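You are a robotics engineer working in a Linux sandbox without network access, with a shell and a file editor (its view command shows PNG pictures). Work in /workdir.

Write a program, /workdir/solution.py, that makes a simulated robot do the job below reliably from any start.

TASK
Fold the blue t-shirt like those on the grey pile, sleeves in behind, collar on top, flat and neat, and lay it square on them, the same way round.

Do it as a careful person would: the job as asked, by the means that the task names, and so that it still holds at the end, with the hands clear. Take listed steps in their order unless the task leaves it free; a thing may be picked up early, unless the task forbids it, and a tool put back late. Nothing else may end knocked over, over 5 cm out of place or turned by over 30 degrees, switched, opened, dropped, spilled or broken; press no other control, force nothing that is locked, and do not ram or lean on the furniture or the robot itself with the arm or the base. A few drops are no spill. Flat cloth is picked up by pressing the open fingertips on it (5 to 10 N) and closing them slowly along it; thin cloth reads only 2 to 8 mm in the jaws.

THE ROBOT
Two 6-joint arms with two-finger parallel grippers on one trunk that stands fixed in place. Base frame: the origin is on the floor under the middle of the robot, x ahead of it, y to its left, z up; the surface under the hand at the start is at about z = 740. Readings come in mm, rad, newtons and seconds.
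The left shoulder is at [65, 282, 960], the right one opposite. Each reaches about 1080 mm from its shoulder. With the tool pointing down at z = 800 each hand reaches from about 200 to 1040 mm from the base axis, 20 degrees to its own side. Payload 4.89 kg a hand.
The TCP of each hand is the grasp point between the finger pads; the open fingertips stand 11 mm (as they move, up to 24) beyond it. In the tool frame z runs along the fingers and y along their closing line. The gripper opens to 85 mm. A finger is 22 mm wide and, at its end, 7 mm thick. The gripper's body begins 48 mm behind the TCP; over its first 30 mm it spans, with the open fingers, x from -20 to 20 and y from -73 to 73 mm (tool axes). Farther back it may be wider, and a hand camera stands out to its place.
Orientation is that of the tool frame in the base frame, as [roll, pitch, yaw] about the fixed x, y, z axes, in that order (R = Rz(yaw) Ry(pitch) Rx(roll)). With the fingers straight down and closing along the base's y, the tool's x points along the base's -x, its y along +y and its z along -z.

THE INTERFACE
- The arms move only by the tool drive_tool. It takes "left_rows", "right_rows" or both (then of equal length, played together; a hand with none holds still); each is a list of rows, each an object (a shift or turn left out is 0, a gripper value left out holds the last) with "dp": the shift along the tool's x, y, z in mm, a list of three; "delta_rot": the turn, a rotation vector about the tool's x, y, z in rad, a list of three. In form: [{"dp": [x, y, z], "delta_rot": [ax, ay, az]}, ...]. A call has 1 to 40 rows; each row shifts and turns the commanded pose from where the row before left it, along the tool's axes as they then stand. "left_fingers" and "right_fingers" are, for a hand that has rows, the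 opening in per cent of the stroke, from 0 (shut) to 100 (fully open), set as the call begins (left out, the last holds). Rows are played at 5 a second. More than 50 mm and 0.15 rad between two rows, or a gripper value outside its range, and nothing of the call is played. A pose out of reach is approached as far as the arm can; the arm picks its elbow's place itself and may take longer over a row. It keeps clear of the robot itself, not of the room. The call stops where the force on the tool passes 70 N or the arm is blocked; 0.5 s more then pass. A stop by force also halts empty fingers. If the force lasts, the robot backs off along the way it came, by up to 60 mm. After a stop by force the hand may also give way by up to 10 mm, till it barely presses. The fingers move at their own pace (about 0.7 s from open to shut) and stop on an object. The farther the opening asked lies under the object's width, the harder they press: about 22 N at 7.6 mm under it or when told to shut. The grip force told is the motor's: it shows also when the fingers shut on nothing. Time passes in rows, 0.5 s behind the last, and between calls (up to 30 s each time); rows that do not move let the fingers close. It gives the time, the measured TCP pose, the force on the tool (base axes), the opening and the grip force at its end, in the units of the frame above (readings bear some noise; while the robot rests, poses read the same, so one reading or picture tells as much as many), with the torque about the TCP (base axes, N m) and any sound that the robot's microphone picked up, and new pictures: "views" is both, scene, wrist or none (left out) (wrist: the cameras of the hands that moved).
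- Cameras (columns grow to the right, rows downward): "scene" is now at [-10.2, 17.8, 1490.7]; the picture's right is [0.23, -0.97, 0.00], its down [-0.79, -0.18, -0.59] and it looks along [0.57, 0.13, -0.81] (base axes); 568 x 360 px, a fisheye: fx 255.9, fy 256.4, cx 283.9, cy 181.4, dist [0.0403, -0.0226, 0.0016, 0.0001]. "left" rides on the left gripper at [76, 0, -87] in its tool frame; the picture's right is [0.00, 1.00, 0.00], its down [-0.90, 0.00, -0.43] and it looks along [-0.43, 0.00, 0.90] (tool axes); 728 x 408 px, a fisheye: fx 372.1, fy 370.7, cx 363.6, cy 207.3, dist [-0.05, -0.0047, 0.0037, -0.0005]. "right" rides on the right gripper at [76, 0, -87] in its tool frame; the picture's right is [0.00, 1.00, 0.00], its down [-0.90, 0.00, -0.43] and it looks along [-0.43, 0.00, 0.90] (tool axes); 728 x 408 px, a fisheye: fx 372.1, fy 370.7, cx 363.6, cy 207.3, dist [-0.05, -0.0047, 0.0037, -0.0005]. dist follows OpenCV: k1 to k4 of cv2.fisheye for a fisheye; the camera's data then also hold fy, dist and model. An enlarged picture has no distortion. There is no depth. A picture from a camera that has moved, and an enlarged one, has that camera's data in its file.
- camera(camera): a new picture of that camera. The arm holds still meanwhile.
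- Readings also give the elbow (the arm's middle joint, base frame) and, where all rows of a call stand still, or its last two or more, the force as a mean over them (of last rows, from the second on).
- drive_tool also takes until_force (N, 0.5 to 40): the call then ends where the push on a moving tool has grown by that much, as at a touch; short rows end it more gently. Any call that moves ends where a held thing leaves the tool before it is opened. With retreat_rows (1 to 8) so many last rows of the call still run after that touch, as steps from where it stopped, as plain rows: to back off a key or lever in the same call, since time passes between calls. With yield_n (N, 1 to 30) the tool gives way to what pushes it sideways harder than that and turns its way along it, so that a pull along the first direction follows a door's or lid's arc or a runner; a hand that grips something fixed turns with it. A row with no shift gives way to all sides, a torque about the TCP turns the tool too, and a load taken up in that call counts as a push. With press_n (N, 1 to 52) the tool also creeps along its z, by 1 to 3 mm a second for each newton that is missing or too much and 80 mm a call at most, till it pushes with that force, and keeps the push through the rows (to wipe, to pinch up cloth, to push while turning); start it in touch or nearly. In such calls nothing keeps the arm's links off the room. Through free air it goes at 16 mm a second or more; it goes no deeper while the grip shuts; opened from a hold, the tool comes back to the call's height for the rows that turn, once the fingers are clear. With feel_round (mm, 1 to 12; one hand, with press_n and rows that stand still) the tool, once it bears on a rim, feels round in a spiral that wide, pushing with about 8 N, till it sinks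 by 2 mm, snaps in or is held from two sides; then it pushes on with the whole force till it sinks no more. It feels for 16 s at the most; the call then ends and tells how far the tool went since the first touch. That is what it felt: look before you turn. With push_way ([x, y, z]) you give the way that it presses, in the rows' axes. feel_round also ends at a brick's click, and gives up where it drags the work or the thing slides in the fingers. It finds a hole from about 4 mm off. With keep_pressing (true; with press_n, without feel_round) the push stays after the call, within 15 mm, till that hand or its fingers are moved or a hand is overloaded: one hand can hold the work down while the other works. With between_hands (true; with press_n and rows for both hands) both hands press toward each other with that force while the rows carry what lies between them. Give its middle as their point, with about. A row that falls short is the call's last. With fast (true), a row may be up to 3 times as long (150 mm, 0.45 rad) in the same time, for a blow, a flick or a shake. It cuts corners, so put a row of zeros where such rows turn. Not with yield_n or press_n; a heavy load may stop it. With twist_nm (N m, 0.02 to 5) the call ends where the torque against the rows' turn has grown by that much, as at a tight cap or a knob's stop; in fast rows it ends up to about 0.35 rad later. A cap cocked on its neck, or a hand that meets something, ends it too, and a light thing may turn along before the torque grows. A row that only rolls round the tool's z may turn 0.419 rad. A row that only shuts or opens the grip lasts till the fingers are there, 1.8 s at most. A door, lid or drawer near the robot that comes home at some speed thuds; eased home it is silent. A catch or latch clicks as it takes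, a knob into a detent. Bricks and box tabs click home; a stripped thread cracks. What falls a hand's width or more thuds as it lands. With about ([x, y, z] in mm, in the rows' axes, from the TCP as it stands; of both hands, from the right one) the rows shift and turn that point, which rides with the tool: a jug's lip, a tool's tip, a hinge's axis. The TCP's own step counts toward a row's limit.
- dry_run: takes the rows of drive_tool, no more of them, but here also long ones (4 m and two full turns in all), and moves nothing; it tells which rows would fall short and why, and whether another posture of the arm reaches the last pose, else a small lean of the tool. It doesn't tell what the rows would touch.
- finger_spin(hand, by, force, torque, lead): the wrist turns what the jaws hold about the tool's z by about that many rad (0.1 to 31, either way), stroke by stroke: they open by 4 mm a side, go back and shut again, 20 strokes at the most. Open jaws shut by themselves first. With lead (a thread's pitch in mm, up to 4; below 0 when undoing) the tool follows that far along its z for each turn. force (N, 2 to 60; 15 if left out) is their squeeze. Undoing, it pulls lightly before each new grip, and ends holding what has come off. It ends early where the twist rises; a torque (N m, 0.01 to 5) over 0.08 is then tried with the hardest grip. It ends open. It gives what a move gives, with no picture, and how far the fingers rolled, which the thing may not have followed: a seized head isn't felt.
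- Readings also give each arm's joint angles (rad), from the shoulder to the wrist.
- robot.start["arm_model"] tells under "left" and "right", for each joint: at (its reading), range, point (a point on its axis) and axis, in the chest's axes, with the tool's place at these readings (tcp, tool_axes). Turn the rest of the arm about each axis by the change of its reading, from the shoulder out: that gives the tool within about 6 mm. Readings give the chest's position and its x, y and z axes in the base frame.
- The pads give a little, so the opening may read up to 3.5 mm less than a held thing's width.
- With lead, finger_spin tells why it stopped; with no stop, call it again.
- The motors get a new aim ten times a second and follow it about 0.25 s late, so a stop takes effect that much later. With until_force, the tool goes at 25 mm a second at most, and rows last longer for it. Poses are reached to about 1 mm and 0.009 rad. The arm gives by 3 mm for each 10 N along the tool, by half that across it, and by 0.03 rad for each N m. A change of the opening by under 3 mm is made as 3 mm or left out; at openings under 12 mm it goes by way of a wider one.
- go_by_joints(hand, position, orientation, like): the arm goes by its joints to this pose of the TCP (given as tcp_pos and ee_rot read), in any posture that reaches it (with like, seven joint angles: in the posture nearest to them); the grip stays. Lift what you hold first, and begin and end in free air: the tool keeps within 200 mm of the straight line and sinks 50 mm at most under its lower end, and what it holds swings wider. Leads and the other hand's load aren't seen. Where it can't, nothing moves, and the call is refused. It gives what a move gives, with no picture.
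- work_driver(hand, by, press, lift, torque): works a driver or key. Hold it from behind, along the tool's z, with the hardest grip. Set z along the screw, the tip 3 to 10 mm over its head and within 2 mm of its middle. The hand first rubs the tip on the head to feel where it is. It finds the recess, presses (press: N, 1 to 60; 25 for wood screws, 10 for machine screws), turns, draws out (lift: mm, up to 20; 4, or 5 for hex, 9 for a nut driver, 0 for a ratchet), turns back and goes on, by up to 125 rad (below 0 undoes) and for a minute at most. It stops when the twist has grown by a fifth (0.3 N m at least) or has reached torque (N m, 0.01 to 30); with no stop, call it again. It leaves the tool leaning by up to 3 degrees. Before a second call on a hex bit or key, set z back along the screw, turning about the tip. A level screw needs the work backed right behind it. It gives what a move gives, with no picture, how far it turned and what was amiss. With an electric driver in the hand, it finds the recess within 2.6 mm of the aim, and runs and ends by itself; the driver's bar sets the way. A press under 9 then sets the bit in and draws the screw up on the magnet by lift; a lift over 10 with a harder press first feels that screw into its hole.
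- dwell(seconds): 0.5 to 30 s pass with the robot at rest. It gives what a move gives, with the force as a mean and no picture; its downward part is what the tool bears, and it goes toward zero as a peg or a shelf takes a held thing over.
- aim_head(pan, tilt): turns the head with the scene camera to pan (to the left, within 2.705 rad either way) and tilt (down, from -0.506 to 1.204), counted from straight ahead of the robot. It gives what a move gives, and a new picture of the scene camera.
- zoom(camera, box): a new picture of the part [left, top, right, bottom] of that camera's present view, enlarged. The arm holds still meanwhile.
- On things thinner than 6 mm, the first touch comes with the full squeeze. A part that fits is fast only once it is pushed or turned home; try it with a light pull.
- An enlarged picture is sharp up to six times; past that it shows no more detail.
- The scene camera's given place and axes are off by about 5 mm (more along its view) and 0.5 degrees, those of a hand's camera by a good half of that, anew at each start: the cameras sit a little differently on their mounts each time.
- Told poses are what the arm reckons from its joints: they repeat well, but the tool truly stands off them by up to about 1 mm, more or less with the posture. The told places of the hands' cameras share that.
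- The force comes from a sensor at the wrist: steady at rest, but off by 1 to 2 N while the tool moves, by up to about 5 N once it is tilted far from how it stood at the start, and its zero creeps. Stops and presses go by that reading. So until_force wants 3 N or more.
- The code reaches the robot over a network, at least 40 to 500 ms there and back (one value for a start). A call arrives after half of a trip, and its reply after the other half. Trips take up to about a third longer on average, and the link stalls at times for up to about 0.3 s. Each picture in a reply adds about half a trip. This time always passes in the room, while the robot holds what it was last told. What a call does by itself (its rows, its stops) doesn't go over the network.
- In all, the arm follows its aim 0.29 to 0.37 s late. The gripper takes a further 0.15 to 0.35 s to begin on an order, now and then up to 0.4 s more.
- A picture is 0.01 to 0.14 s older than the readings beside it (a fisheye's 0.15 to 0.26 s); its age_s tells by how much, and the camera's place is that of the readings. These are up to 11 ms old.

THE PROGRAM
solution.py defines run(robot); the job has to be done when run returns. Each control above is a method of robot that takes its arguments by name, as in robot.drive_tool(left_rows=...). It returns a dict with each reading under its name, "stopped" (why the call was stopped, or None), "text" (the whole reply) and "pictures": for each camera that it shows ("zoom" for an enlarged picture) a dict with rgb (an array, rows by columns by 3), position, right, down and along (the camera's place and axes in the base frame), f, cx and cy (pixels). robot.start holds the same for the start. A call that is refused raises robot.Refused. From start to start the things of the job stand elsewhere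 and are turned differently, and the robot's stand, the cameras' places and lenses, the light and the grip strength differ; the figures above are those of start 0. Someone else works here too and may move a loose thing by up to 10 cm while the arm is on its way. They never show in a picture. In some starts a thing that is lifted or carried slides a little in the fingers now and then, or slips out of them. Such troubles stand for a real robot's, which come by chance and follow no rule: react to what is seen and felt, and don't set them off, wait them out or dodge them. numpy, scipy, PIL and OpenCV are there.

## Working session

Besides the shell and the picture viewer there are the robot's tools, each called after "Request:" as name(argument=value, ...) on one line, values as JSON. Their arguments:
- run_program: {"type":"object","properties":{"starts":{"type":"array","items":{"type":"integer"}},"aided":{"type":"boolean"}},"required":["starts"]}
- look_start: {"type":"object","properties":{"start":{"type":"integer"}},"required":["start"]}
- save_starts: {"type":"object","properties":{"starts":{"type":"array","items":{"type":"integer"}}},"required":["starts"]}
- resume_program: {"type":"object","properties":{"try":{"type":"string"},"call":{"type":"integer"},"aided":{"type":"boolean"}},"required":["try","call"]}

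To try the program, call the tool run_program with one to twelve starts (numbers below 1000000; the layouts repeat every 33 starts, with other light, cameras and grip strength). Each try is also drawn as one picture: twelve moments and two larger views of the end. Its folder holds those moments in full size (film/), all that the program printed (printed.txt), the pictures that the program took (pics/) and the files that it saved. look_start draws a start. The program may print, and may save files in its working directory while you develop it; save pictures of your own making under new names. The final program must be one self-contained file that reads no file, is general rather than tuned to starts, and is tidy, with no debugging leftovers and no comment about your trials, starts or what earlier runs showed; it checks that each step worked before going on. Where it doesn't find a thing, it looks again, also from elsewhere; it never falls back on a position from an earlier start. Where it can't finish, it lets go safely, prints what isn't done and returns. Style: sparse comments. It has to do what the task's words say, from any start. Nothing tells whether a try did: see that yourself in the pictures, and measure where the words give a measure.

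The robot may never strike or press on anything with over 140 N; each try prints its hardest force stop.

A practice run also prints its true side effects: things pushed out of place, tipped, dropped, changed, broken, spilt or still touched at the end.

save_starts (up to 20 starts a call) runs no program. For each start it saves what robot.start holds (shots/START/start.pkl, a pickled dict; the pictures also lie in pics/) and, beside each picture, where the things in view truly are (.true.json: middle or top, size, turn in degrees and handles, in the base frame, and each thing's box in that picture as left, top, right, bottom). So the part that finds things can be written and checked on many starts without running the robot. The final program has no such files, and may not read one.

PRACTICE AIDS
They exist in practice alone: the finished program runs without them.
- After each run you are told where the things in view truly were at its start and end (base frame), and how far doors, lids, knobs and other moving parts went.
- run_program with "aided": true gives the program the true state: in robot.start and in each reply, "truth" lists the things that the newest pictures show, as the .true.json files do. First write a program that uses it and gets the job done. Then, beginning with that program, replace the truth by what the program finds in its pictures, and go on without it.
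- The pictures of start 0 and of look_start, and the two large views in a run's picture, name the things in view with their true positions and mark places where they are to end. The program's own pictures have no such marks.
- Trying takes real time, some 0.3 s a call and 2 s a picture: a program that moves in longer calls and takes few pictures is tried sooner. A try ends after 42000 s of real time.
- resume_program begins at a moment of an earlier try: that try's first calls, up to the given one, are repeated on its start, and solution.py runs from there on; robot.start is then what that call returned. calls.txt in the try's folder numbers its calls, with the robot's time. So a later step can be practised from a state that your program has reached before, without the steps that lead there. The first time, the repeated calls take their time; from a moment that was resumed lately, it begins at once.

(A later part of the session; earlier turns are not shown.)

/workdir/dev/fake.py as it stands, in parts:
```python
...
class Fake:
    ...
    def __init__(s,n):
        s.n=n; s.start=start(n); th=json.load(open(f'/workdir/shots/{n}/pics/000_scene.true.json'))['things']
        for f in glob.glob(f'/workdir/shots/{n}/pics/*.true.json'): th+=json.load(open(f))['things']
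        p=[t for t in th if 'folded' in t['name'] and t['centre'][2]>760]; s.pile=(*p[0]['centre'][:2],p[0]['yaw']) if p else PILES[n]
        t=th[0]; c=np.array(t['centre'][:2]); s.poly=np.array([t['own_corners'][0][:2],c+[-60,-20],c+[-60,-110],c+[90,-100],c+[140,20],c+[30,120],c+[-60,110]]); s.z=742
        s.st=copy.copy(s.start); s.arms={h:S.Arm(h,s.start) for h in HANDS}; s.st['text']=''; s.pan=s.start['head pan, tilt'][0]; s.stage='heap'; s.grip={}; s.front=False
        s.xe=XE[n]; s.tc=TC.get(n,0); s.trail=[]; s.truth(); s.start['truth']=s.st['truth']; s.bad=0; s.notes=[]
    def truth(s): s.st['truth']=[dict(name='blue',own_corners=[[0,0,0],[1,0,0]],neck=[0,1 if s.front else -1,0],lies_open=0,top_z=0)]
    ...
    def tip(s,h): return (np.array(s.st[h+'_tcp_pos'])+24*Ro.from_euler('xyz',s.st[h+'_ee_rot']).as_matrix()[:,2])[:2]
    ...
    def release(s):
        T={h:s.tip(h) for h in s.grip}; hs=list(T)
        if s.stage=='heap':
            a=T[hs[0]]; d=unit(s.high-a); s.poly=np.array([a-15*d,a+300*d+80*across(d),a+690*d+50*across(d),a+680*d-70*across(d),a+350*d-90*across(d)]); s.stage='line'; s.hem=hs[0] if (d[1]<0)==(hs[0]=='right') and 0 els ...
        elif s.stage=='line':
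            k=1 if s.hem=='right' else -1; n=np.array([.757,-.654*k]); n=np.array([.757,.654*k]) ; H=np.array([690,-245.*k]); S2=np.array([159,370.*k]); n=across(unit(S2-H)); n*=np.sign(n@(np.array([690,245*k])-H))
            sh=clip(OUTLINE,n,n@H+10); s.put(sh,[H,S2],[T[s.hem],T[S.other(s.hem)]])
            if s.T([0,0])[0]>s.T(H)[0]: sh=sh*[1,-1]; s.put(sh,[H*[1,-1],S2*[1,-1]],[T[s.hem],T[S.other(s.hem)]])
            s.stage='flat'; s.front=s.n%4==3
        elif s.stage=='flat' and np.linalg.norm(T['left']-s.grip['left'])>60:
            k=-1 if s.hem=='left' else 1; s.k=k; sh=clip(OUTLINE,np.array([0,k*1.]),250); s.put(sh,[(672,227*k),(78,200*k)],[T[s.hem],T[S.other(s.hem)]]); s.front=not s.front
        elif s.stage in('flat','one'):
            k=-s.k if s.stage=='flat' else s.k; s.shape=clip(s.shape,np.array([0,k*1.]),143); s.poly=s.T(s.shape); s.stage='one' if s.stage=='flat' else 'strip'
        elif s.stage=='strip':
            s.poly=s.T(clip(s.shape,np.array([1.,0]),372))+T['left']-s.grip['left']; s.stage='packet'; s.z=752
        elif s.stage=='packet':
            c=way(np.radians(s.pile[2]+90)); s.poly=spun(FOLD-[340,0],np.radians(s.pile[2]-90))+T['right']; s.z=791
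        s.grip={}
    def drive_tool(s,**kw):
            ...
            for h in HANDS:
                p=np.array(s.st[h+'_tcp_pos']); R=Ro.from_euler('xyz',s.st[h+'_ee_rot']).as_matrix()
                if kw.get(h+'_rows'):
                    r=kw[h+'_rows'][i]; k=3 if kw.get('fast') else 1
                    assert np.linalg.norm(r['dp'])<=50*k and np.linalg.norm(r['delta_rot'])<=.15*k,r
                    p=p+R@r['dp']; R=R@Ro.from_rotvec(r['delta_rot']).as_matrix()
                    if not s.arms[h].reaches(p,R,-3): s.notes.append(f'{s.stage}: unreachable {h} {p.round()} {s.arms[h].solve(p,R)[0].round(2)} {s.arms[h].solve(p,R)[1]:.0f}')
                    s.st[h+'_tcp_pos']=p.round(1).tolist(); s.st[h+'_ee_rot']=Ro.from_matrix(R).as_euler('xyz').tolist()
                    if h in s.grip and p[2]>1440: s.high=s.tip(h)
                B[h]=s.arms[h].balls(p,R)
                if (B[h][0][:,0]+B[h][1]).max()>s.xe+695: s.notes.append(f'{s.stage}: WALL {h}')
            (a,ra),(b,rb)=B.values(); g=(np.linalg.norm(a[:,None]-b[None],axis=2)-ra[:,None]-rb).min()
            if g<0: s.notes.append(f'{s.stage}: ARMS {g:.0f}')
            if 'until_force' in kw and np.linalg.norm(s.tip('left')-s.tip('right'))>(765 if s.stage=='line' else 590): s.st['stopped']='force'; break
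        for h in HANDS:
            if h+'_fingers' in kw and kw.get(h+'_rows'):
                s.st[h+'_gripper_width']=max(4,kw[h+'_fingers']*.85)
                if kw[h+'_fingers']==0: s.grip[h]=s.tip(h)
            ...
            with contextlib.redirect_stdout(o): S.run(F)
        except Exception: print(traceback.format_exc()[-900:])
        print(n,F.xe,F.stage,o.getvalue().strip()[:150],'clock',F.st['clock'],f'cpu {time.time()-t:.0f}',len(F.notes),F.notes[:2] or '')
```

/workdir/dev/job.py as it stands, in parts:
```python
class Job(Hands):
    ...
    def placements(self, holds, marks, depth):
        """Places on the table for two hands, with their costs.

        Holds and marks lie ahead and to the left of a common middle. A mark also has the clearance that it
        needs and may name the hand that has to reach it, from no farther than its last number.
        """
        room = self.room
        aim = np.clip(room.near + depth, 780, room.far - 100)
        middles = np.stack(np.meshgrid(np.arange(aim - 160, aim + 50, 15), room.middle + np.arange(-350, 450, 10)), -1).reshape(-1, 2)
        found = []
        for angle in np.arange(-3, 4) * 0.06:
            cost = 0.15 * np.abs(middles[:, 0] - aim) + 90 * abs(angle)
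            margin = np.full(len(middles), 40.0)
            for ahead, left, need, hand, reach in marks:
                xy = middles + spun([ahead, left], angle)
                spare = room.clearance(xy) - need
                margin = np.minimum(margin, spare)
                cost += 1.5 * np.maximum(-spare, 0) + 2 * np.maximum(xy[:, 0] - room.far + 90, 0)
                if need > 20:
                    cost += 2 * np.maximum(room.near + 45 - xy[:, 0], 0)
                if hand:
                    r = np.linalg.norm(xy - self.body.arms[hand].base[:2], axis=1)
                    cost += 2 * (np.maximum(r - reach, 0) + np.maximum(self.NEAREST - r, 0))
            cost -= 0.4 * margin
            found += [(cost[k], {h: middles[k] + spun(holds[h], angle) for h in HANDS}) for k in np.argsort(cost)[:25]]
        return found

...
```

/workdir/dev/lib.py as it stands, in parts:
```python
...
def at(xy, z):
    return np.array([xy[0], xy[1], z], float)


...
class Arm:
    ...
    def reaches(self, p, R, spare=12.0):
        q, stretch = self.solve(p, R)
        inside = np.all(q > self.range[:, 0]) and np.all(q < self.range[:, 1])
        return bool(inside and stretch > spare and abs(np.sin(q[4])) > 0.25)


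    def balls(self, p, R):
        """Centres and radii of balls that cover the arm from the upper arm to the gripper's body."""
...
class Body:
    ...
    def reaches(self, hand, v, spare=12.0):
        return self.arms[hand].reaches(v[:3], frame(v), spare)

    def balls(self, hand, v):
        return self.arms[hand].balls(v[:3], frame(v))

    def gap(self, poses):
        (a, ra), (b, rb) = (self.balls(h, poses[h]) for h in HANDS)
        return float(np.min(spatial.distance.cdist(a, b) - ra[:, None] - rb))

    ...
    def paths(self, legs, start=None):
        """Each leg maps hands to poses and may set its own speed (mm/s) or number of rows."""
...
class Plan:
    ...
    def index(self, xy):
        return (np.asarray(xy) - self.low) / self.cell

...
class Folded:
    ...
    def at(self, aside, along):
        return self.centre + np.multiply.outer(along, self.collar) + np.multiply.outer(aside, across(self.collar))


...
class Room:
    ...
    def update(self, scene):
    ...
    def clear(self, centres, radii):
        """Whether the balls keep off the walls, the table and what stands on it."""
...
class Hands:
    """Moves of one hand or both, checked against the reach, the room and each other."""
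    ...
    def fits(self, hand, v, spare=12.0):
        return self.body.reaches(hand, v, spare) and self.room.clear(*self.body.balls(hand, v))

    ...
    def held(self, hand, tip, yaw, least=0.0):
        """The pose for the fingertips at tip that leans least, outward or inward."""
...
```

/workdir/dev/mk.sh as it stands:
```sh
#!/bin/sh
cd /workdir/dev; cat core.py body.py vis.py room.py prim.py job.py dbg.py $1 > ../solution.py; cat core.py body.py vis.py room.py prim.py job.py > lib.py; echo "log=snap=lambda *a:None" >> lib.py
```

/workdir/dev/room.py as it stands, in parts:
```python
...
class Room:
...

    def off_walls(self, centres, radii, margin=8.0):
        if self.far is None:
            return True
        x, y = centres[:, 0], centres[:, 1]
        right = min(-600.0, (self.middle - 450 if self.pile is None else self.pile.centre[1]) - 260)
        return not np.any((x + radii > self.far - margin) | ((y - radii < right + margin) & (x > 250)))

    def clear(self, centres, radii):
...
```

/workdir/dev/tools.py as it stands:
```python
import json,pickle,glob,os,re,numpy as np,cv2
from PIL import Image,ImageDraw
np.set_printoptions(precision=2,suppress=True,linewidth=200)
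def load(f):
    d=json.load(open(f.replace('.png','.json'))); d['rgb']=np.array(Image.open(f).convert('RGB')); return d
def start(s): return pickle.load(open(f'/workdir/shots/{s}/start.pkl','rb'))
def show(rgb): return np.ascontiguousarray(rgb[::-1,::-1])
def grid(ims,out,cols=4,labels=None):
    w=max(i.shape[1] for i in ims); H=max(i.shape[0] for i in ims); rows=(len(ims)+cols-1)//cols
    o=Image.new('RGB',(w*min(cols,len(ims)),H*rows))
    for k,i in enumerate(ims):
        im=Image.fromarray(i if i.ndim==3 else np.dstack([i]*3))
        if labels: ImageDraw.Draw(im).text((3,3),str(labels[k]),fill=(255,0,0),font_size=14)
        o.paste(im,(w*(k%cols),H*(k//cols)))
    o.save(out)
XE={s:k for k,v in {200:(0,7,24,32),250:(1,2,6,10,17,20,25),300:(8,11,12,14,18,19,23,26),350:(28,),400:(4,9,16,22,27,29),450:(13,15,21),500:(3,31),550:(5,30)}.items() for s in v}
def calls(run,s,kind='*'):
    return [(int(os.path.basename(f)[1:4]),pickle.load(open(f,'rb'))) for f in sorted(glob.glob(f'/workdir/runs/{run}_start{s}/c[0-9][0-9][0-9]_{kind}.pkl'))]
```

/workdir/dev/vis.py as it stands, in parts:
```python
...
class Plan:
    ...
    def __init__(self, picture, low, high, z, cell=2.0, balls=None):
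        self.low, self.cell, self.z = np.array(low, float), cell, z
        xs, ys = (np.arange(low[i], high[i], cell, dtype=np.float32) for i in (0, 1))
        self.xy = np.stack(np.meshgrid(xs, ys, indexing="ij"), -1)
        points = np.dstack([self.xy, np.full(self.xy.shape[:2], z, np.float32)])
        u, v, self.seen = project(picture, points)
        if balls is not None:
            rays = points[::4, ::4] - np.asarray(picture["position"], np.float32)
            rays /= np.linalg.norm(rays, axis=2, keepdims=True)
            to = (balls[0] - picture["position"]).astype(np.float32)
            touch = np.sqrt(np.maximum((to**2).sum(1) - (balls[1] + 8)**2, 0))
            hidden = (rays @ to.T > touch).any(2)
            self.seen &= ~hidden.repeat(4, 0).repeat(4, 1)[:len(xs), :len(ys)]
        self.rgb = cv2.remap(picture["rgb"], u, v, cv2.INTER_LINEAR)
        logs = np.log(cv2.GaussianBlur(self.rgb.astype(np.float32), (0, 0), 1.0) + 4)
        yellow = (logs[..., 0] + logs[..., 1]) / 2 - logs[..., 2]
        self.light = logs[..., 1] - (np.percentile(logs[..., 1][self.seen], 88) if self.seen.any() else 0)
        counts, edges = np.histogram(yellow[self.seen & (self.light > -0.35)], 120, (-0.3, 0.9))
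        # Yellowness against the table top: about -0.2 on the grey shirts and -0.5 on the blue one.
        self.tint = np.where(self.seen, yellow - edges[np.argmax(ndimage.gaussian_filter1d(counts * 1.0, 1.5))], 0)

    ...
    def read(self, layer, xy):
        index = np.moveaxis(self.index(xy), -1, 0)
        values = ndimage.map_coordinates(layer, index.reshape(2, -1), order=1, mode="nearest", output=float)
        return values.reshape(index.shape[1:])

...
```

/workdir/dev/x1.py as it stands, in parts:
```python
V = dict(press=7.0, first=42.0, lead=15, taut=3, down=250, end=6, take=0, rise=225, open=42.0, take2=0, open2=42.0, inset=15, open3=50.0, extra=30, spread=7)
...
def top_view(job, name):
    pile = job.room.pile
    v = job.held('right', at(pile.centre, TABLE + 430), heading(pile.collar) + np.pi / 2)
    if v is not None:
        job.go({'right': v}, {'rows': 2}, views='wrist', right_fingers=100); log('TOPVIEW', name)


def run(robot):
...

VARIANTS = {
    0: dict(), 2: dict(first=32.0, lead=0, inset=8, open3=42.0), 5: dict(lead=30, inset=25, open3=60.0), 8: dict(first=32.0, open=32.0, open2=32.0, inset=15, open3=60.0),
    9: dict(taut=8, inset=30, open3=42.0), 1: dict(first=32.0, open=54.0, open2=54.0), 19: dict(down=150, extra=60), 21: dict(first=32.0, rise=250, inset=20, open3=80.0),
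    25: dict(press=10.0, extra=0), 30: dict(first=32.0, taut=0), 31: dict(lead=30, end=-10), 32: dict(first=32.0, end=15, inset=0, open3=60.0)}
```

```bash
cd /workdir/dev; python3 - <<'E'
s=open('vis.py').read()
s=s.replace("""        counts, edges = np.histogram(yellow[self.seen & (self.light > -0.35)], 120, (-0.3, 0.9))
""","""        central = np.broadcast_to(np.hanning(len(ys)) + 0.1, yellow.shape)
        counts, edges = np.histogram(yellow, 120, (-0.3, 0.9), weights=central * (self.seen & (self.light > -0.35)))
""")
open('vis.py','w').write(s)
E
sh mk.sh x1.py; time python3 fake.py
```

```text
0 200 packet done clock 129.5 cpu 2 0 
Traceback (most recent call last):
  File "/workdir/dev/fake.py", line 106, in <module>
    with contextlib.redirect_stdout(o): S.run(F)
                                        ~~~~~^^^
  File "/workdir/solution.py", line 1069, in run
    top_view(job, 'pile')
    ~~~~~~~~^^^^^^^^^^^^^
  File "/workdir/solution.py", line 1056, in top_view
    v = job.held('right', at(pile.centre, TABLE + 430), heading(pile.collar) + np.pi / 2)
                             ^^^^^^^^^^^
AttributeError: 'NoneType' object has no attribute 'centre'

1 250 heap  clock 1.7 cpu 0 0 
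body.play(self.body.paths([*legs, self.PARKED]), views="scene", **options)
    ~~~~~~~~~~~~~~^^^^^^^^^^^^^^^^^^^^^^^^^^^^^^^^^^^^^^^^^^^^^^^^^^^^^^^^^^^^^^^^^
  File "/workdir/solution.py", line 196, in play
    self.state = self.robot.drive_tool(**rows, **extra)
                 ~~~~~~~~~~~~~~~~~~~~~^^^^^^^^^^^^^^^^^
  File "/workdir/solution.py", line 1001, in g
    t = _time.time(); r = f(**kw); self.n += 1
                          ~^^^^^^
  File "/workdir/dev/fake.py", line 66, in drive_tool
    if any(kw.get(h+'_fingers',0)>0 for h in s.grip): s.release()
                                                      ~~~~~~~~~^^
  File "/workdir/dev/fake.py", line 57, in release
    k=-s.k if s.stage=='flat' else s.k; s.shape=clip(s.shape,np.array([0,k*1.]),143); s.poly=s.T(s.shape); s.stage='one' if s.stage=='flat' else 'strip'
       ^^^
AttributeError: 'Fake' object has no attribute 'k'

2 250 flat  clock 45.8 cpu 2 4 ['line: unreachable left [ 281.  457. 1140.] [-0.81 -0.77  2.04  1.27  1.57  1.47] 388', 'line: unreachable left [ 257.  402. 1212.] [-0.65 -0.77  1.84  1.07  1.57  1.62] 321']
^^^^^^^^^^^^^^^^^^^^^^^^^^^^^^^^^^^^^^^^^^^^^^^^^^^^^^^^^^^^^^
  File "/workdir/solution.py", line 196, in play
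    self.state = self.robot.drive_tool(**rows, **extra)
                 ~~~~~~~~~~~~~~~~~~~~~^^^^^^^^^^^^^^^^^
  File "/workdir/solution.py", line 1001, in g
    t = _time.time(); r = f(**kw); self.n += 1
                          ~^^^^^^
  File "/workdir/dev/fake.py", line 66, in drive_tool
    if any(kw.get(h+'_fingers',0)>0 for h in s.grip): s.release()
                                                      ~~~~~~~~~^^
  File "/workdir/dev/fake.py", line 55, in release
    k=-1 if s.hem=='left' else 1; s.k=k; sh=clip(OUTLINE,np.array([0,k*1.]),250); s.put(sh,[(672,227*k),(78,200*k)],[T[s.hem],T[S.other(s.hem)]]); s.front=not s.front
                                                                                                                     ~^^^^^^^
KeyError: 'right'

3 500 flat  clock 68.6 cpu 1 0 
4 400 packet done clock 129.4 cpu 2 0 
5 550 strip Again('the fold is out of reach') clock 89.4 cpu 2 0 
6 250 packet done clock 130.1 cpu 2 0 
7 200 packet done clock 147.9 cpu 2 0 
8 300 packet done clock 129.2 cpu 2 0 
body.play(self.body.paths([*legs, self.PARKED]), views="scene", **options)
    ~~~~~~~~~~~~~~^^^^^^^^^^^^^^^^^^^^^^^^^^^^^^^^^^^^^^^^^^^^^^^^^^^^^^^^^^^^^^^^^
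  File "/workdir/solution.py", line 196, in play
    self.state = self.robot.drive_tool(**rows, **extra)
                 ~~~~~~~~~~~~~~~~~~~~~^^^^^^^^^^^^^^^^^
  File "/workdir/solution.py", line 1001, in g
    t = _time.time(); r = f(**kw); self.n += 1
                          ~^^^^^^
  File "/workdir/dev/fake.py", line 66, in drive_tool
    if any(kw.get(h+'_fingers',0)>0 for h in s.grip): s.release()
                                                      ~~~~~~~~~^^
  File "/workdir/dev/fake.py", line 57, in release
    k=-s.k if s.stage=='flat' else s.k; s.shape=clip(s.shape,np.array([0,k*1.]),143); s.poly=s.T(s.shape); s.stage='one' if s.stage=='flat' else 'strip'
       ^^^
AttributeError: 'Fake' object has no attribute 'k'

9 400 flat  clock 46.2 cpu 2 0 
10 250 packet done clock 130.7 cpu 2 0 
body.play(self.body.paths([*legs, self.PARKED]), views="scene", **options)
    ~~~~~~~~~~~~~~^^^^^^^^^^^^^^^^^^^^^^^^^^^^^^^^^^^^^^^^^^^^^^^^^^^^^^^^^^^^^^^^^
  File "/workdir/solution.py", line 196, in play
    self.state = self.robot.drive_tool(**rows, **extra)
                 ~~~~~~~~~~~~~~~~~~~~~^^^^^^^^^^^^^^^^^
  File "/workdir/solution.py", line 1001, in g
    t = _time.time(); r = f(**kw); self.n += 1
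                          ~^^^^^^
  File "/workdir/dev/fake.py", line 66, in drive_tool
    if any(kw.get(h+'_fingers',0)>0 for h in s.grip): s.release()
                                                      ~~~~~~~~~^^
  File "/workdir/dev/fake.py", line 57, in release
    k=-s.k if s.stage=='flat' else s.k; s.shape=clip(s.shape,np.array([0,k*1.]),143); s.poly=s.T(s.shape); s.stage='one' if s.stage=='flat' else 'strip'
       ^^^
AttributeError: 'Fake' object has no attribute 'k'

11 300 flat  clock 45.6 cpu 1 0 
12 300 packet done clock 129.6 cpu 2 0 
13 450 packet done clock 130.4 cpu 2 0 
14 300 packet done clock 130.7 cpu 2 0 
15 450 packet done clock 148.2 cpu 2 0 
16 400 packet done clock 129.4 cpu 2 0 
17 250 packet done clock 130.7 cpu 2 0 
body.play(self.body.paths([*legs, self.PARKED]), views="scene", **options)
    ~~~~~~~~~~~~~~^^^^^^^^^^^^^^^^^^^^^^^^^^^^^^^^^^^^^^^^^^^^^^^^^^^^^^^^^^^^^^^^^
  File "/workdir/solution.py", line 196, in play
    self.state = self.robot.drive_tool(**rows, **extra)
                 ~~~~~~~~~~~~~~~~~~~~~^^^^^^^^^^^^^^^^^
  File "/workdir/solution.py", line 1001, in g
    t = _time.time(); r = f(**kw); self.n += 1
                          ~^^^^^^
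  File "/workdir/dev/fake.py", line 66, in drive_tool
    if any(kw.get(h+'_fingers',0)>0 for h in s.grip): s.release()
                                                      ~~~~~~~~~^^
  File "/workdir/dev/fake.py", line 57, in release
    k=-s.k if s.stage=='flat' else s.k; s.shape=clip(s.shape,np.array([0,k*1.]),143); s.poly=s.T(s.shape); s.stage='one' if s.stage=='flat' else 'strip'
       ^^^
AttributeError: 'Fake' object has no attribute 'k'

18 300 flat  clock 45.6 cpu 1 0 
19 300 packet done clock 150.2 cpu 2 0 
20 250 packet done clock 130.5 cpu 2 0 
21 450 strip Again('the fold is out of reach') clock 90.6 cpu 2 0 
body.play(self.body.paths([*legs, self.PARKED]), views="scene", **options)
    ~~~~~~~~~~~~~~^^^^^^^^^^^^^^^^^^^^^^^^^^^^^^^^^^^^^^^^^^^^^^^^^^^^^^^^^^^^^^^^^
  File "/workdir/solution.py", line 196, in play
    self.state = self.robot.drive_tool(**rows, **extra)
                 ~~~~~~~~~~~~~~~~~~~~~^^^^^^^^^^^^^^^^^
  File "/workdir/solution.py", line 1001, in g
    t = _time.time(); r = f(**kw); self.n += 1
                          ~^^^^^^
  File "/workdir/dev/fake.py", line 66, in drive_tool
    if any(kw.get(h+'_fingers',0)>0 for h in s.grip): s.release()
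                                                      ~~~~~~~~~^^
  File "/workdir/dev/fake.py", line 57, in release
    k=-s.k if s.stage=='flat' else s.k; s.shape=clip(s.shape,np.array([0,k*1.]),143); s.poly=s.T(s.shape); s.stage='one' if s.stage=='flat' else 'strip'
       ^^^
AttributeError: 'Fake' object has no attribute 'k'

22 400 flat  clock 45.8 cpu 1 0 
body.play(self.body.paths([*legs, self.PARKED]), views="scene", **options)
    ~~~~~~~~~~~~~~^^^^^^^^^^^^^^^^^^^^^^^^^^^^^^^^^^^^^^^^^^^^^^^^^^^^^^^^^^^^^^^^^
  File "/workdir/solution.py", line 196, in play
    self.state = self.robot.drive_tool(**rows, **extra)
                 ~~~~~~~~~~~~~~~~~~~~~^^^^^^^^^^^^^^^^^
  File "/workdir/solution.py", line 1001, in g
    t = _time.time(); r = f(**kw); self.n += 1
                          ~^^^^^^
  File "/workdir/dev/fake.py", line 66, in drive_tool
    if any(kw.get(h+'_fingers',0)>0 for h in s.grip): s.release()
                                                      ~~~~~~~~~^^
  File "/workdir/dev/fake.py", line 57, in release
    k=-s.k if s.stage=='flat' else s.k; s.shape=clip(s.shape,np.array([0,k*1.]),143); s.poly=s.T(s.shape); s.stage='one' if s.stage=='flat' else 'strip'
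       ^^^
AttributeError: 'Fake' object has no attribute 'k'

23 300 flat  clock 45.2 cpu 2 0 
body.play(self.body.paths([*legs, self.PARKED]), views="scene", **options)
    ~~~~~~~~~~~~~~^^^^^^^^^^^^^^^^^^^^^^^^^^^^^^^^^^^^^^^^^^^^^^^^^^^^^^^^^^^^^^^^^
  File "/workdir/solution.py", line 196, in play
    self.state = self.robot.drive_tool(**rows, **extra)
                 ~~~~~~~~~~~~~~~~~~~~~^^^^^^^^^^^^^^^^^
  File "/workdir/solution.py", line 1001, in g
    t = _time.time(); r = f(**kw); self.n += 1
                          ~^^^^^^
  File "/workdir/dev/fake.py", line 66, in drive_tool
    if any(kw.get(h+'_fingers',0)>0 for h in s.grip): s.release()
                                                      ~~~~~~~~~^^
  File "/workdir/dev/fake.py", line 57, in release
    k=-s.k if s.stage=='flat' else s.k; s.shape=clip(s.shape,np.array([0,k*1.]),143); s.poly=s.T(s.shape); s.stage='one' if s.stage=='flat' else 'strip'
       ^^^
AttributeError: 'Fake' object has no attribute 'k'

24 200 flat  clock 45.4 cpu 2 0 
25 250 packet Again('the shirt is not where it was seen') clock 107.8 cpu 2 0 
body.play(self.body.paths([*legs, self.PARKED]), views="scene", **options)
    ~~~~~~~~~~~~~~^^^^^^^^^^^^^^^^^^^^^^^^^^^^^^^^^^^^^^^^^^^^^^^^^^^^^^^^^^^^^^^^^
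  File "/workdir/solution.py", line 196, in play
    self.state = self.robot.drive_tool(**rows, **extra)
                 ~~~~~~~~~~~~~~~~~~~~~^^^^^^^^^^^^^^^^^
  File "/workdir/solution.py", line 1001, in g
    t = _time.time(); r = f(**kw); self.n += 1
                          ~^^^^^^
  File "/workdir/dev/fake.py", line 66, in drive_tool
    if any(kw.get(h+'_fingers',0)>0 for h in s.grip): s.release()
                                                      ~~~~~~~~~^^
  File "/workdir/dev/fake.py", line 57, in release
    k=-s.k if s.stage=='flat' else s.k; s.shape=clip(s.shape,np.array([0,k*1.]),143); s.poly=s.T(s.shape); s.stage='one' if s.stage=='flat' else 'strip'
       ^^^
AttributeError: 'Fake' object has no attribute 'k'

26 300 flat  clock 45.6 cpu 1 0 
self.body.paths([*legs, self.PARKED]), views="scene", **options)
    ~~~~~~~~~~~~~~^^^^^^^^^^^^^^^^^^^^^^^^^^^^^^^^^^^^^^^^^^^^^^^^^^^^^^^^^^^^^^^^^
  File "/workdir/solution.py", line 196, in play
    self.state = self.robot.drive_tool(**rows, **extra)
                 ~~~~~~~~~~~~~~~~~~~~~^^^^^^^^^^^^^^^^^
  File "/workdir/solution.py", line 1001, in g
    t = _time.time(); r = f(**kw); self.n += 1
                          ~^^^^^^
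  File "/workdir/dev/fake.py", line 66, in drive_tool
    if any(kw.get(h+'_fingers',0)>0 for h in s.grip): s.release()
                                                      ~~~~~~~~~^^
  File "/workdir/dev/fake.py", line 61, in release
    c=way(np.radians(s.pile[2]+90)); s.poly=spun(FOLD-[340,0],np.radians(s.pile[2]-90))+T['right']; s.z=791
                                                                                        ~^^^^^^^^^
KeyError: 'right'

27 400 packet  clock 107.1 cpu 7 0 
28 350 packet done clock 130.2 cpu 2 0 
29 400 flat Again('the fold is out of reach') clock 57.4 cpu 1 0 
30 550 one Again('the fold is out of reach') clock 63.8 cpu 2 0 
body.play(self.body.paths([*legs, self.PARKED]), views="scene", **options)
    ~~~~~~~~~~~~~~^^^^^^^^^^^^^^^^^^^^^^^^^^^^^^^^^^^^^^^^^^^^^^^^^^^^^^^^^^^^^^^^^
  File "/workdir/solution.py", line 196, in play
    self.state = self.robot.drive_tool(**rows, **extra)
                 ~~~~~~~~~~~~~~~~~~~~~^^^^^^^^^^^^^^^^^
  File "/workdir/solution.py", line 1001, in g
    t = _time.time(); r = f(**kw); self.n += 1
                          ~^^^^^^
  File "/workdir/dev/fake.py", line 66, in drive_tool
    if any(kw.get(h+'_fingers',0)>0 for h in s.grip): s.release()
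                                                      ~~~~~~~~~^^
  File "/workdir/dev/fake.py", line 57, in release
    k=-s.k if s.stage=='flat' else s.k; s.shape=clip(s.shape,np.array([0,k*1.]),143); s.poly=s.T(s.shape); s.stage='one' if s.stage=='flat' else 'strip'
       ^^^
AttributeError: 'Fake' object has no attribute 'k'

31 500 flat  clock 54.5 cpu 1 0 
body.play(self.body.paths([*legs, self.PARKED]), views="scene", **options)
    ~~~~~~~~~~~~~~^^^^^^^^^^^^^^^^^^^^^^^^^^^^^^^^^^^^^^^^^^^^^^^^^^^^^^^^^^^^^^^^^
  File "/workdir/solution.py", line 196, in play
    self.state = self.robot.drive_tool(**rows, **extra)
                 ~~~~~~~~~~~~~~~~~~~~~^^^^^^^^^^^^^^^^^
  File "/workdir/solution.py", line 1001, in g
    t = _time.time(); r = f(**kw); self.n += 1
                          ~^^^^^^
  File "/workdir/dev/fake.py", line 66, in drive_tool
    if any(kw.get(h+'_fingers',0)>0 for h in s.grip): s.release()
                                                      ~~~~~~~~~^^
  File "/workdir/dev/fake.py", line 57, in release
    k=-s.k if s.stage=='flat' else s.k; s.shape=clip(s.shape,np.array([0,k*1.]),143); s.poly=s.T(s.shape); s.stage='one' if s.stage=='flat' else 'strip'
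       ^^^
AttributeError: 'Fake' object has no attribute 'k'

32 200 flat  clock 45.8 cpu 2 2 ['line: unreachable left [ 293.  474. 1067.] [-0.83 -0.76  2.23  1.47  1.57  1.37] 455', 'line: unreachable left [ 278.  427. 1140.] [-0.69 -0.78  2.04  1.26  1.57  1.49] 389']
real	1m3.141s
user	1m1.801s
sys	0m1.025s
```

```bash
cd /workdir/dev; python3 - <<'E'
s=open('fake.py').read()
s=s.replace("elif s.stage=='flat' and np.linalg.norm(T['left']-s.grip['left'])>60:","elif len(T)==1 and s.stage!='packet':\n            s.stage='heap'; s.notes.append('relined'); return s.release()\n        elif s.stage=='flat' and s.top>1250:")
s=s.replace("s.grip={}\n    def drive_tool","s.grip={}; s.top=0\n    def drive_tool")
s=s.replace("if h in s.grip and p[2]>1440: s.high=s.tip(h)","if h in s.grip and p[2]>1440: s.high=s.tip(h)\n                    if h in s.grip: s.top=max(s.top,p[2])")
s=s.replace("s.trail=[];","s.trail=[]; s.top=0;")
s=s.replace("print(traceback.format_exc()[-900:])","print(traceback.format_exc()[-200:])")
s=s.replace("F.notes[:2] or ''","F.notes[:1] or ''")
open('fake.py','w').write(s)
s=open('x1.py').read()
s=s.replace("    pile = job.room.pile\n    v = job.held","    pile = job.room.pile\n    if pile is None: return\n    v = job.held")
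open('x1.py','w').write(s)
E
sh mk.sh x1.py; python3 fake.py 0 2 5 8 9 1 19 21 25 30 31 32 | cut -c1-200
```

```text
0 200 packet done clock 129.5 cpu 2 0 
.stage=='flat' else s.k; s.shape=clip(s.shape,np.array([0,k*1.]),143); s.poly=s.T(s.shape); s.stage='one' if s.stage=='flat' else 'strip'
       ^^^
AttributeError: 'Fake' object has no attribute 'k'

2 250 flat  clock 45.8 cpu 2 4 ['line: unreachable left [ 281.  457. 1140.] [-0.81 -0.77  2.04  1.27  1.57  1.47] 388']
5 550 strip Again('the fold is out of reach') clock 89.4 cpu 2 0 
8 300 packet done clock 129.2 cpu 2 0 
.stage=='flat' else s.k; s.shape=clip(s.shape,np.array([0,k*1.]),143); s.poly=s.T(s.shape); s.stage='one' if s.stage=='flat' else 'strip'
       ^^^
AttributeError: 'Fake' object has no attribute 'k'

9 400 flat  clock 46.2 cpu 2 0 
1 250 packet Again('the pile is out of reach') clock 110.0 cpu 2 0 
19 300 packet done clock 150.2 cpu 2 0 
21 450 strip Again('the fold is out of reach') clock 90.6 cpu 2 0 
25 250 packet Again('the shirt is not where it was seen') clock 107.8 cpu 2 0 
30 550 one Again('the fold is out of reach') clock 63.8 cpu 2 0 
31 500 flat Hopeless('the shirt could not be spread flat') clock 112.6 cpu 3 1 ['relined']
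.stage=='flat' else s.k; s.shape=clip(s.shape,np.array([0,k*1.]),143); s.poly=s.T(s.shape); s.stage='one' if s.stage=='flat' else 'strip'
       ^^^
AttributeError: 'Fake' object has no attribute 'k'

32 200 flat  clock 45.8 cpu 2 2 ['line: unreachable left [ 293.  474. 1067.] [-0.83 -0.76  2.23  1.47  1.57  1.37] 455']
```

```bash
cd /workdir/dev; for s in 2 9 31 25; do python3 fake.py $s >/dev/null; echo == $s; grep -v '^#\|^    left\|^    right\|^    T\|^    !\|^V\|^SNAP' /tmp/fake/log.txt | cut -c1-170 | head -14; done
```

```text
== 2
START 2
TOPVIEW pile
   shares [0.06 0.28 0.   0.  ] 0.07 front False
   reg [ 0.05 -0.43] 59 1.0
   shares [0.56 0.06 0.   0.  ] 0.16 front False
   reg [1.69 0.24] 58 1.0
   reg [0.58 0.41] 61 0.97
   lay -6 {'left': array([788.91, 444.86]), 'right': array([ 835.09, -323.75])} back 560 lean [0.0, 0.0, 0.1, 0.0, 0.0, 0.0, 0.0, 0.0]
   span 775.9718984720613
   lay -6 {'left': array([827.  , 448.54]), 'right': array([ 827.  , -327.43])} back 560 lean [0.0, 0.0, 0.0, 0.0, 0.0, 0.0]
   shares [1. 1. 0. 0.] 0.6 front False
   reg [ 0.14 -0.26] 108 1.0
   reg [-0.85  2.2 ] 80 0.98
AGAIN no room to lay the shirt
== 9
START 9
TOPVIEW pile
   shares [0. 0. 0. 0.] 0.16 front False
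   reg [1.33 0.14] 59 1.0
   shares [0.11 0.44 0.   0.  ] 0.15 front False
   reg [1.72 0.31] 58 1.0
   reg [1.   1.75] 61 0.97
   lay -10 {'left': array([968.09, 387.22]), 'right': array([ 921.91, -381.4 ])} back 560 lean [0.0, 0.0, 0.0, 0.0, 0.0, 0.0, 0.0, 0.0]
   span 775.2151048206889
   lay -10 {'left': array([968.24, 389.82]), 'right': array([ 921.76, -384.  ])} back 560 lean [0.0, 0.0, 0.0, 0.0, 0.0, 0.0]
   shares [1. 1. 0. 0.] 0.6 front False
   reg [1.75 0.33] 109 1.0
   reg [-0.75  2.82] 80 0.99
AGAIN no room to lay the shirt
== 31
START 31
TOPVIEW pile
   shares [0. 0. 0. 0.] 0.15 front False
   reg [ 0.59 -0.6 ] 59 1.0
   shares [0.11 0.56 0.   0.  ] 0.16 front False
   reg [ 1.05 -2.64] 63 0.98
   reg [-0.32  0.5 ] 59 1.0
   lay 2 {'left': array([972.91, 107.72]), 'right': array([1019.09, -660.9 ])} back 560 lean [0.0, 0.0, 0.0, 0.0, 0.0, 0.0, 0.2, 0.4]
   span 774.9036368208308
   lay 2 {'left': array([996.  , 120.86]), 'right': array([ 996.  , -654.04])} back 560 lean [0.0, 0.0, 0.0, 0.0, 0.3, 0.2]
   shares [1. 1. 0. 0.] 0.6 front True
   reg [ 2.82 -0.81] 107 1.0
   reg [-1.01 -1.79] 49 0.98
   lay 26 {'left': array([970.  , 140.41]), 'right': array([ 943.  , -453.59])} back 645 lean [0.0, 0.0, 0.0, 0.0, 0.0, 0.0, 0.2, 0.0]
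== 25
START 25
TOPVIEW pile
   shares [0. 0. 0. 0.] 0.16 front False
   reg [-0.47 -0.1 ] 58 1.0
   shares [0.06 0.56 0.   0.  ] 0.16 front False
   reg [0.32 0.24] 59 1.0
   reg [0.52 0.43] 62 0.97
   lay -6 {'left': array([788.91, 543.1 ]), 'right': array([ 835.09, -225.51])} back 560 lean [0.0, 0.0, 0.0, 0.0, 0.0, 0.0, 0.0, 0.0]
   span 775.4147424256765
   lay -6 {'left': array([788.75, 525.81]), 'right': array([ 835.25, -248.21])} back 560 lean [0.0, 0.0, 0.0, 0.0, 0.0, 0.0]
   shares [1. 1. 0. 0.] 0.6 front False
   reg [ 0.68 -0.54] 105 1.0
   reg [-0.21  2.39] 81 0.98
   lay -5 {'left': array([774. , 155.8]), 'right': array([ 801. , -438.2])} back 537.5 lean [0.0, 0.0, 0.0, 0.0, 0.0, 0.6, 0.0, 0.8]
```

```bash
cd /workdir/dev; cat > /tmp/d1.py <<'E'
import sys; A=sys.argv[1:]; sys.argv=['x']; sys.path.insert(0,'/workdir/dev')
from fake import *
import collections
C=collections.Counter()
ol=S.Hands.legs; of=S.Hands.free
def legs(self,yaws,*ways):
    r=ol(self,yaws,*ways)
    if r is None:
        for places,h,tw,_ in ways:
            for hand,xy in places.items():
                if self.held(hand,at(xy,740+h),yaws[hand]+tw) is None: C[('legs',hand,h,round(yaws[hand]+tw,1),int(xy[0]//50*50),int(xy[1]//100*100))]+=1
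    return r
def free(self,paths):
    r=of(self,paths)
    if not r:
        for p in [dict(zip(paths,e)) for e in zip(*paths.values())]:
            bad=[(h,self.body.reaches(h,v,2),self.room.clear(*self.body.balls(h,v)),tuple((v[:3]//50*50).astype(int)),v[3:].round(1).tolist()) for h,v in p.items() if not self.fits(h,v,2.)]
            if bad: C[('free',str(bad))]+=1; break
            if len(p)>1 and self.body.gap(p)<=6: C[('gap',str({h:((v[:3]//50*50).astype(int).tolist(),v[3:].round(1).tolist()) for h,v in p.items()}))]+=1; break
    return r
S.Hands.legs=legs; S.Hands.free=free
V0=dict(S.V)
for n in A:
    C.clear(); F=Fake(int(n)); S.V.update(V0)
    try: S.run(F)
    except Exception as e: print(repr(e))
    print('==',n)
    for k,v in C.most_common(6): print(v,k)
E
python3 /tmp/d1.py 2 9 5 21 30 1| cut -c1-220
```

```text
AttributeError("'Fake' object has no attribute 'k'")
== 2
47 ('legs', 'right', 8, -1.5, 800, -600)
44 ('legs', 'right', 60, -1.5, 700, -600)
16 ('legs', 'right', 60, 1.5, 650, -600)
16 ('legs', 'right', 8, 1.5, 750, -600)
15 ('legs', 'right', 60, -1.6, 700, -600)
15 ('legs', 'right', 8, -1.6, 800, -600)
AttributeError("'Fake' object has no attribute 'k'")
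== 9
25 ('legs', 'right', 8, -1.5, 950, -600)
23 ('legs', 'right', 60, -1.5, 850, -600)
20 ('legs', 'right', 60, -1.5, 800, -600)
20 ('legs', 'right', 8, -1.5, 900, -600)
15 ('legs', 'right', 8, -1.4, 950, -600)
13 ('legs', 'right', 60, -1.4, 850, -600)
Again('the fold is out of reach')
== 5
9 ('gap', "{'left': ([850, -50, 950], [0.0, 0.3, -0.1]), 'right': ([650, -50, 950], [0.0, 0.0, 0.0])}")
9 ('gap', "{'left': ([650, -50, 950], [0.0, 0.0, 0.0]), 'right': ([850, -50, 950], [0.0, 0.2, 0.1])}")
4 ('legs', 'left', 8, -1.0, 1000, 300)
Again('the fold is out of reach')
== 21
9 ('gap', "{'left': ([900, 0, 950], [0.0, 0.3, -0.1]), 'right': ([650, 0, 950], [0.0, 0.0, 0.0])}")
9 ('gap', "{'left': ([650, 0, 950], [0.0, 0.0, 0.0]), 'right': ([900, 0, 950], [0.0, 0.4, 0.1])}")
Again('the fold is out of reach')
== 30
43 ('legs', 'right', 8, 1.6, 1050, -500)
32 ('legs', 'right', 60, 1.6, 950, -500)
15 ('legs', 'right', 8, 1.6, 1050, -400)
9 ('legs', 'right', 8, -1.3, 1050, -500)
8 ('legs', 'right', 60, 1.6, 950, -600)
7 ('legs', 'right', 8, 1.6, 1050, -600)
Again('the pile is out of reach')
== 1
4 ('legs', 'left', 318.0, -0.0, 450, -700)
4 ('legs', 'right', 53.0, 1.7, 300, -1000)
2 ('gap', "{'left': ([700, -350, 750], [-0.0, 0.7, -0.0]), 'right': ([450, -350, 750], [-0.0, 0.0, 0.0])}")
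1 ('legs', 'left', 293.0, -0.0, 450, -700)
```

```bash
cd /workdir/dev; python3 - <<'E'
s=open('room.py').read()
s=s.replace("""        right = min(-600.0, (self.middle - 450 if self.pile is None else self.pile.centre[1]) - 260)
        return not np.any((x + radii > self.far - margin) | ((y - radii < right + margin) & (x > 250)))
""","""        return not np.any((x + radii > self.far - margin) | ((y - radii < self.right + margin) & (x > 250)))
""")
s=s.replace("""    def off_walls(self""","""    @property
    def right(self):
        return min(-600.0, (self.middle - 450 if self.pile is None else self.pile.centre[1]) - 260)

    def off_walls(self""")
open('room.py','w').write(s)
s=open('job.py').read()
s=s.replace("""                    cost += 2 * (np.maximum(r - reach, 0) + np.maximum(self.NEAREST - r, 0))
""","""                    cost += 2 * (np.maximum(r - reach, 0) + np.maximum(self.NEAREST - r, 0) + np.maximum(room.right + 150 - xy[:, 1], 0))
""")
open('job.py','w').write(s)
s=open('x1.py').read()
i=s.index('VARIANTS = {')
s=s[:i]+'''VARIANTS = {
    0: dict(), 4: dict(first=32.0, lead=0, inset=8, open3=42.0), 6: dict(lead=30, inset=25, open3=60.0), 8: dict(first=32.0, open=32.0, open2=32.0, inset=15, open3=60.0),
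    9: dict(taut=8, inset=30, open3=42.0), 10: dict(first=32.0, open=54.0, open2=54.0), 19: dict(down=150, extra=60), 12: dict(first=32.0, rise=250, inset=20, open3=80.0),
    13: dict(press=10.0, extra=0), 14: dict(first=32.0, taut=0), 16: dict(lead=30, end=-10), 2: dict(first=32.0, end=15, inset=0, open3=60.0)}
'''
open('x1.py','w').write(s)
E
sh mk.sh x1.py; python3 fake.py 0 4 6 8 9 10 19 12 13 14 16 2 | cut -c1-200
```

```text
0 200 packet done clock 129.7 cpu 2 0 
4 400 packet done clock 129.0 cpu 2 0 
6 250 packet done clock 129.1 cpu 2 0 
8 300 packet done clock 129.0 cpu 2 0 
9 400 packet done clock 130.0 cpu 3 0 
10 250 packet done clock 130.9 cpu 2 0 
19 300 packet done clock 150.2 cpu 2 0 
12 300 packet done clock 130.6 cpu 2 0 
13 450 packet done clock 130.2 cpu 2 0 
14 300 packet done clock 130.7 cpu 2 0 
16 400 packet done clock 129.0 cpu 2 0 
2 250 packet done clock 131.1 cpu 2 4 ['line: unreachable left [ 281.  457. 1140.] [-0.81 -0.77  2.04  1.27  1.57  1.47] 388']
```

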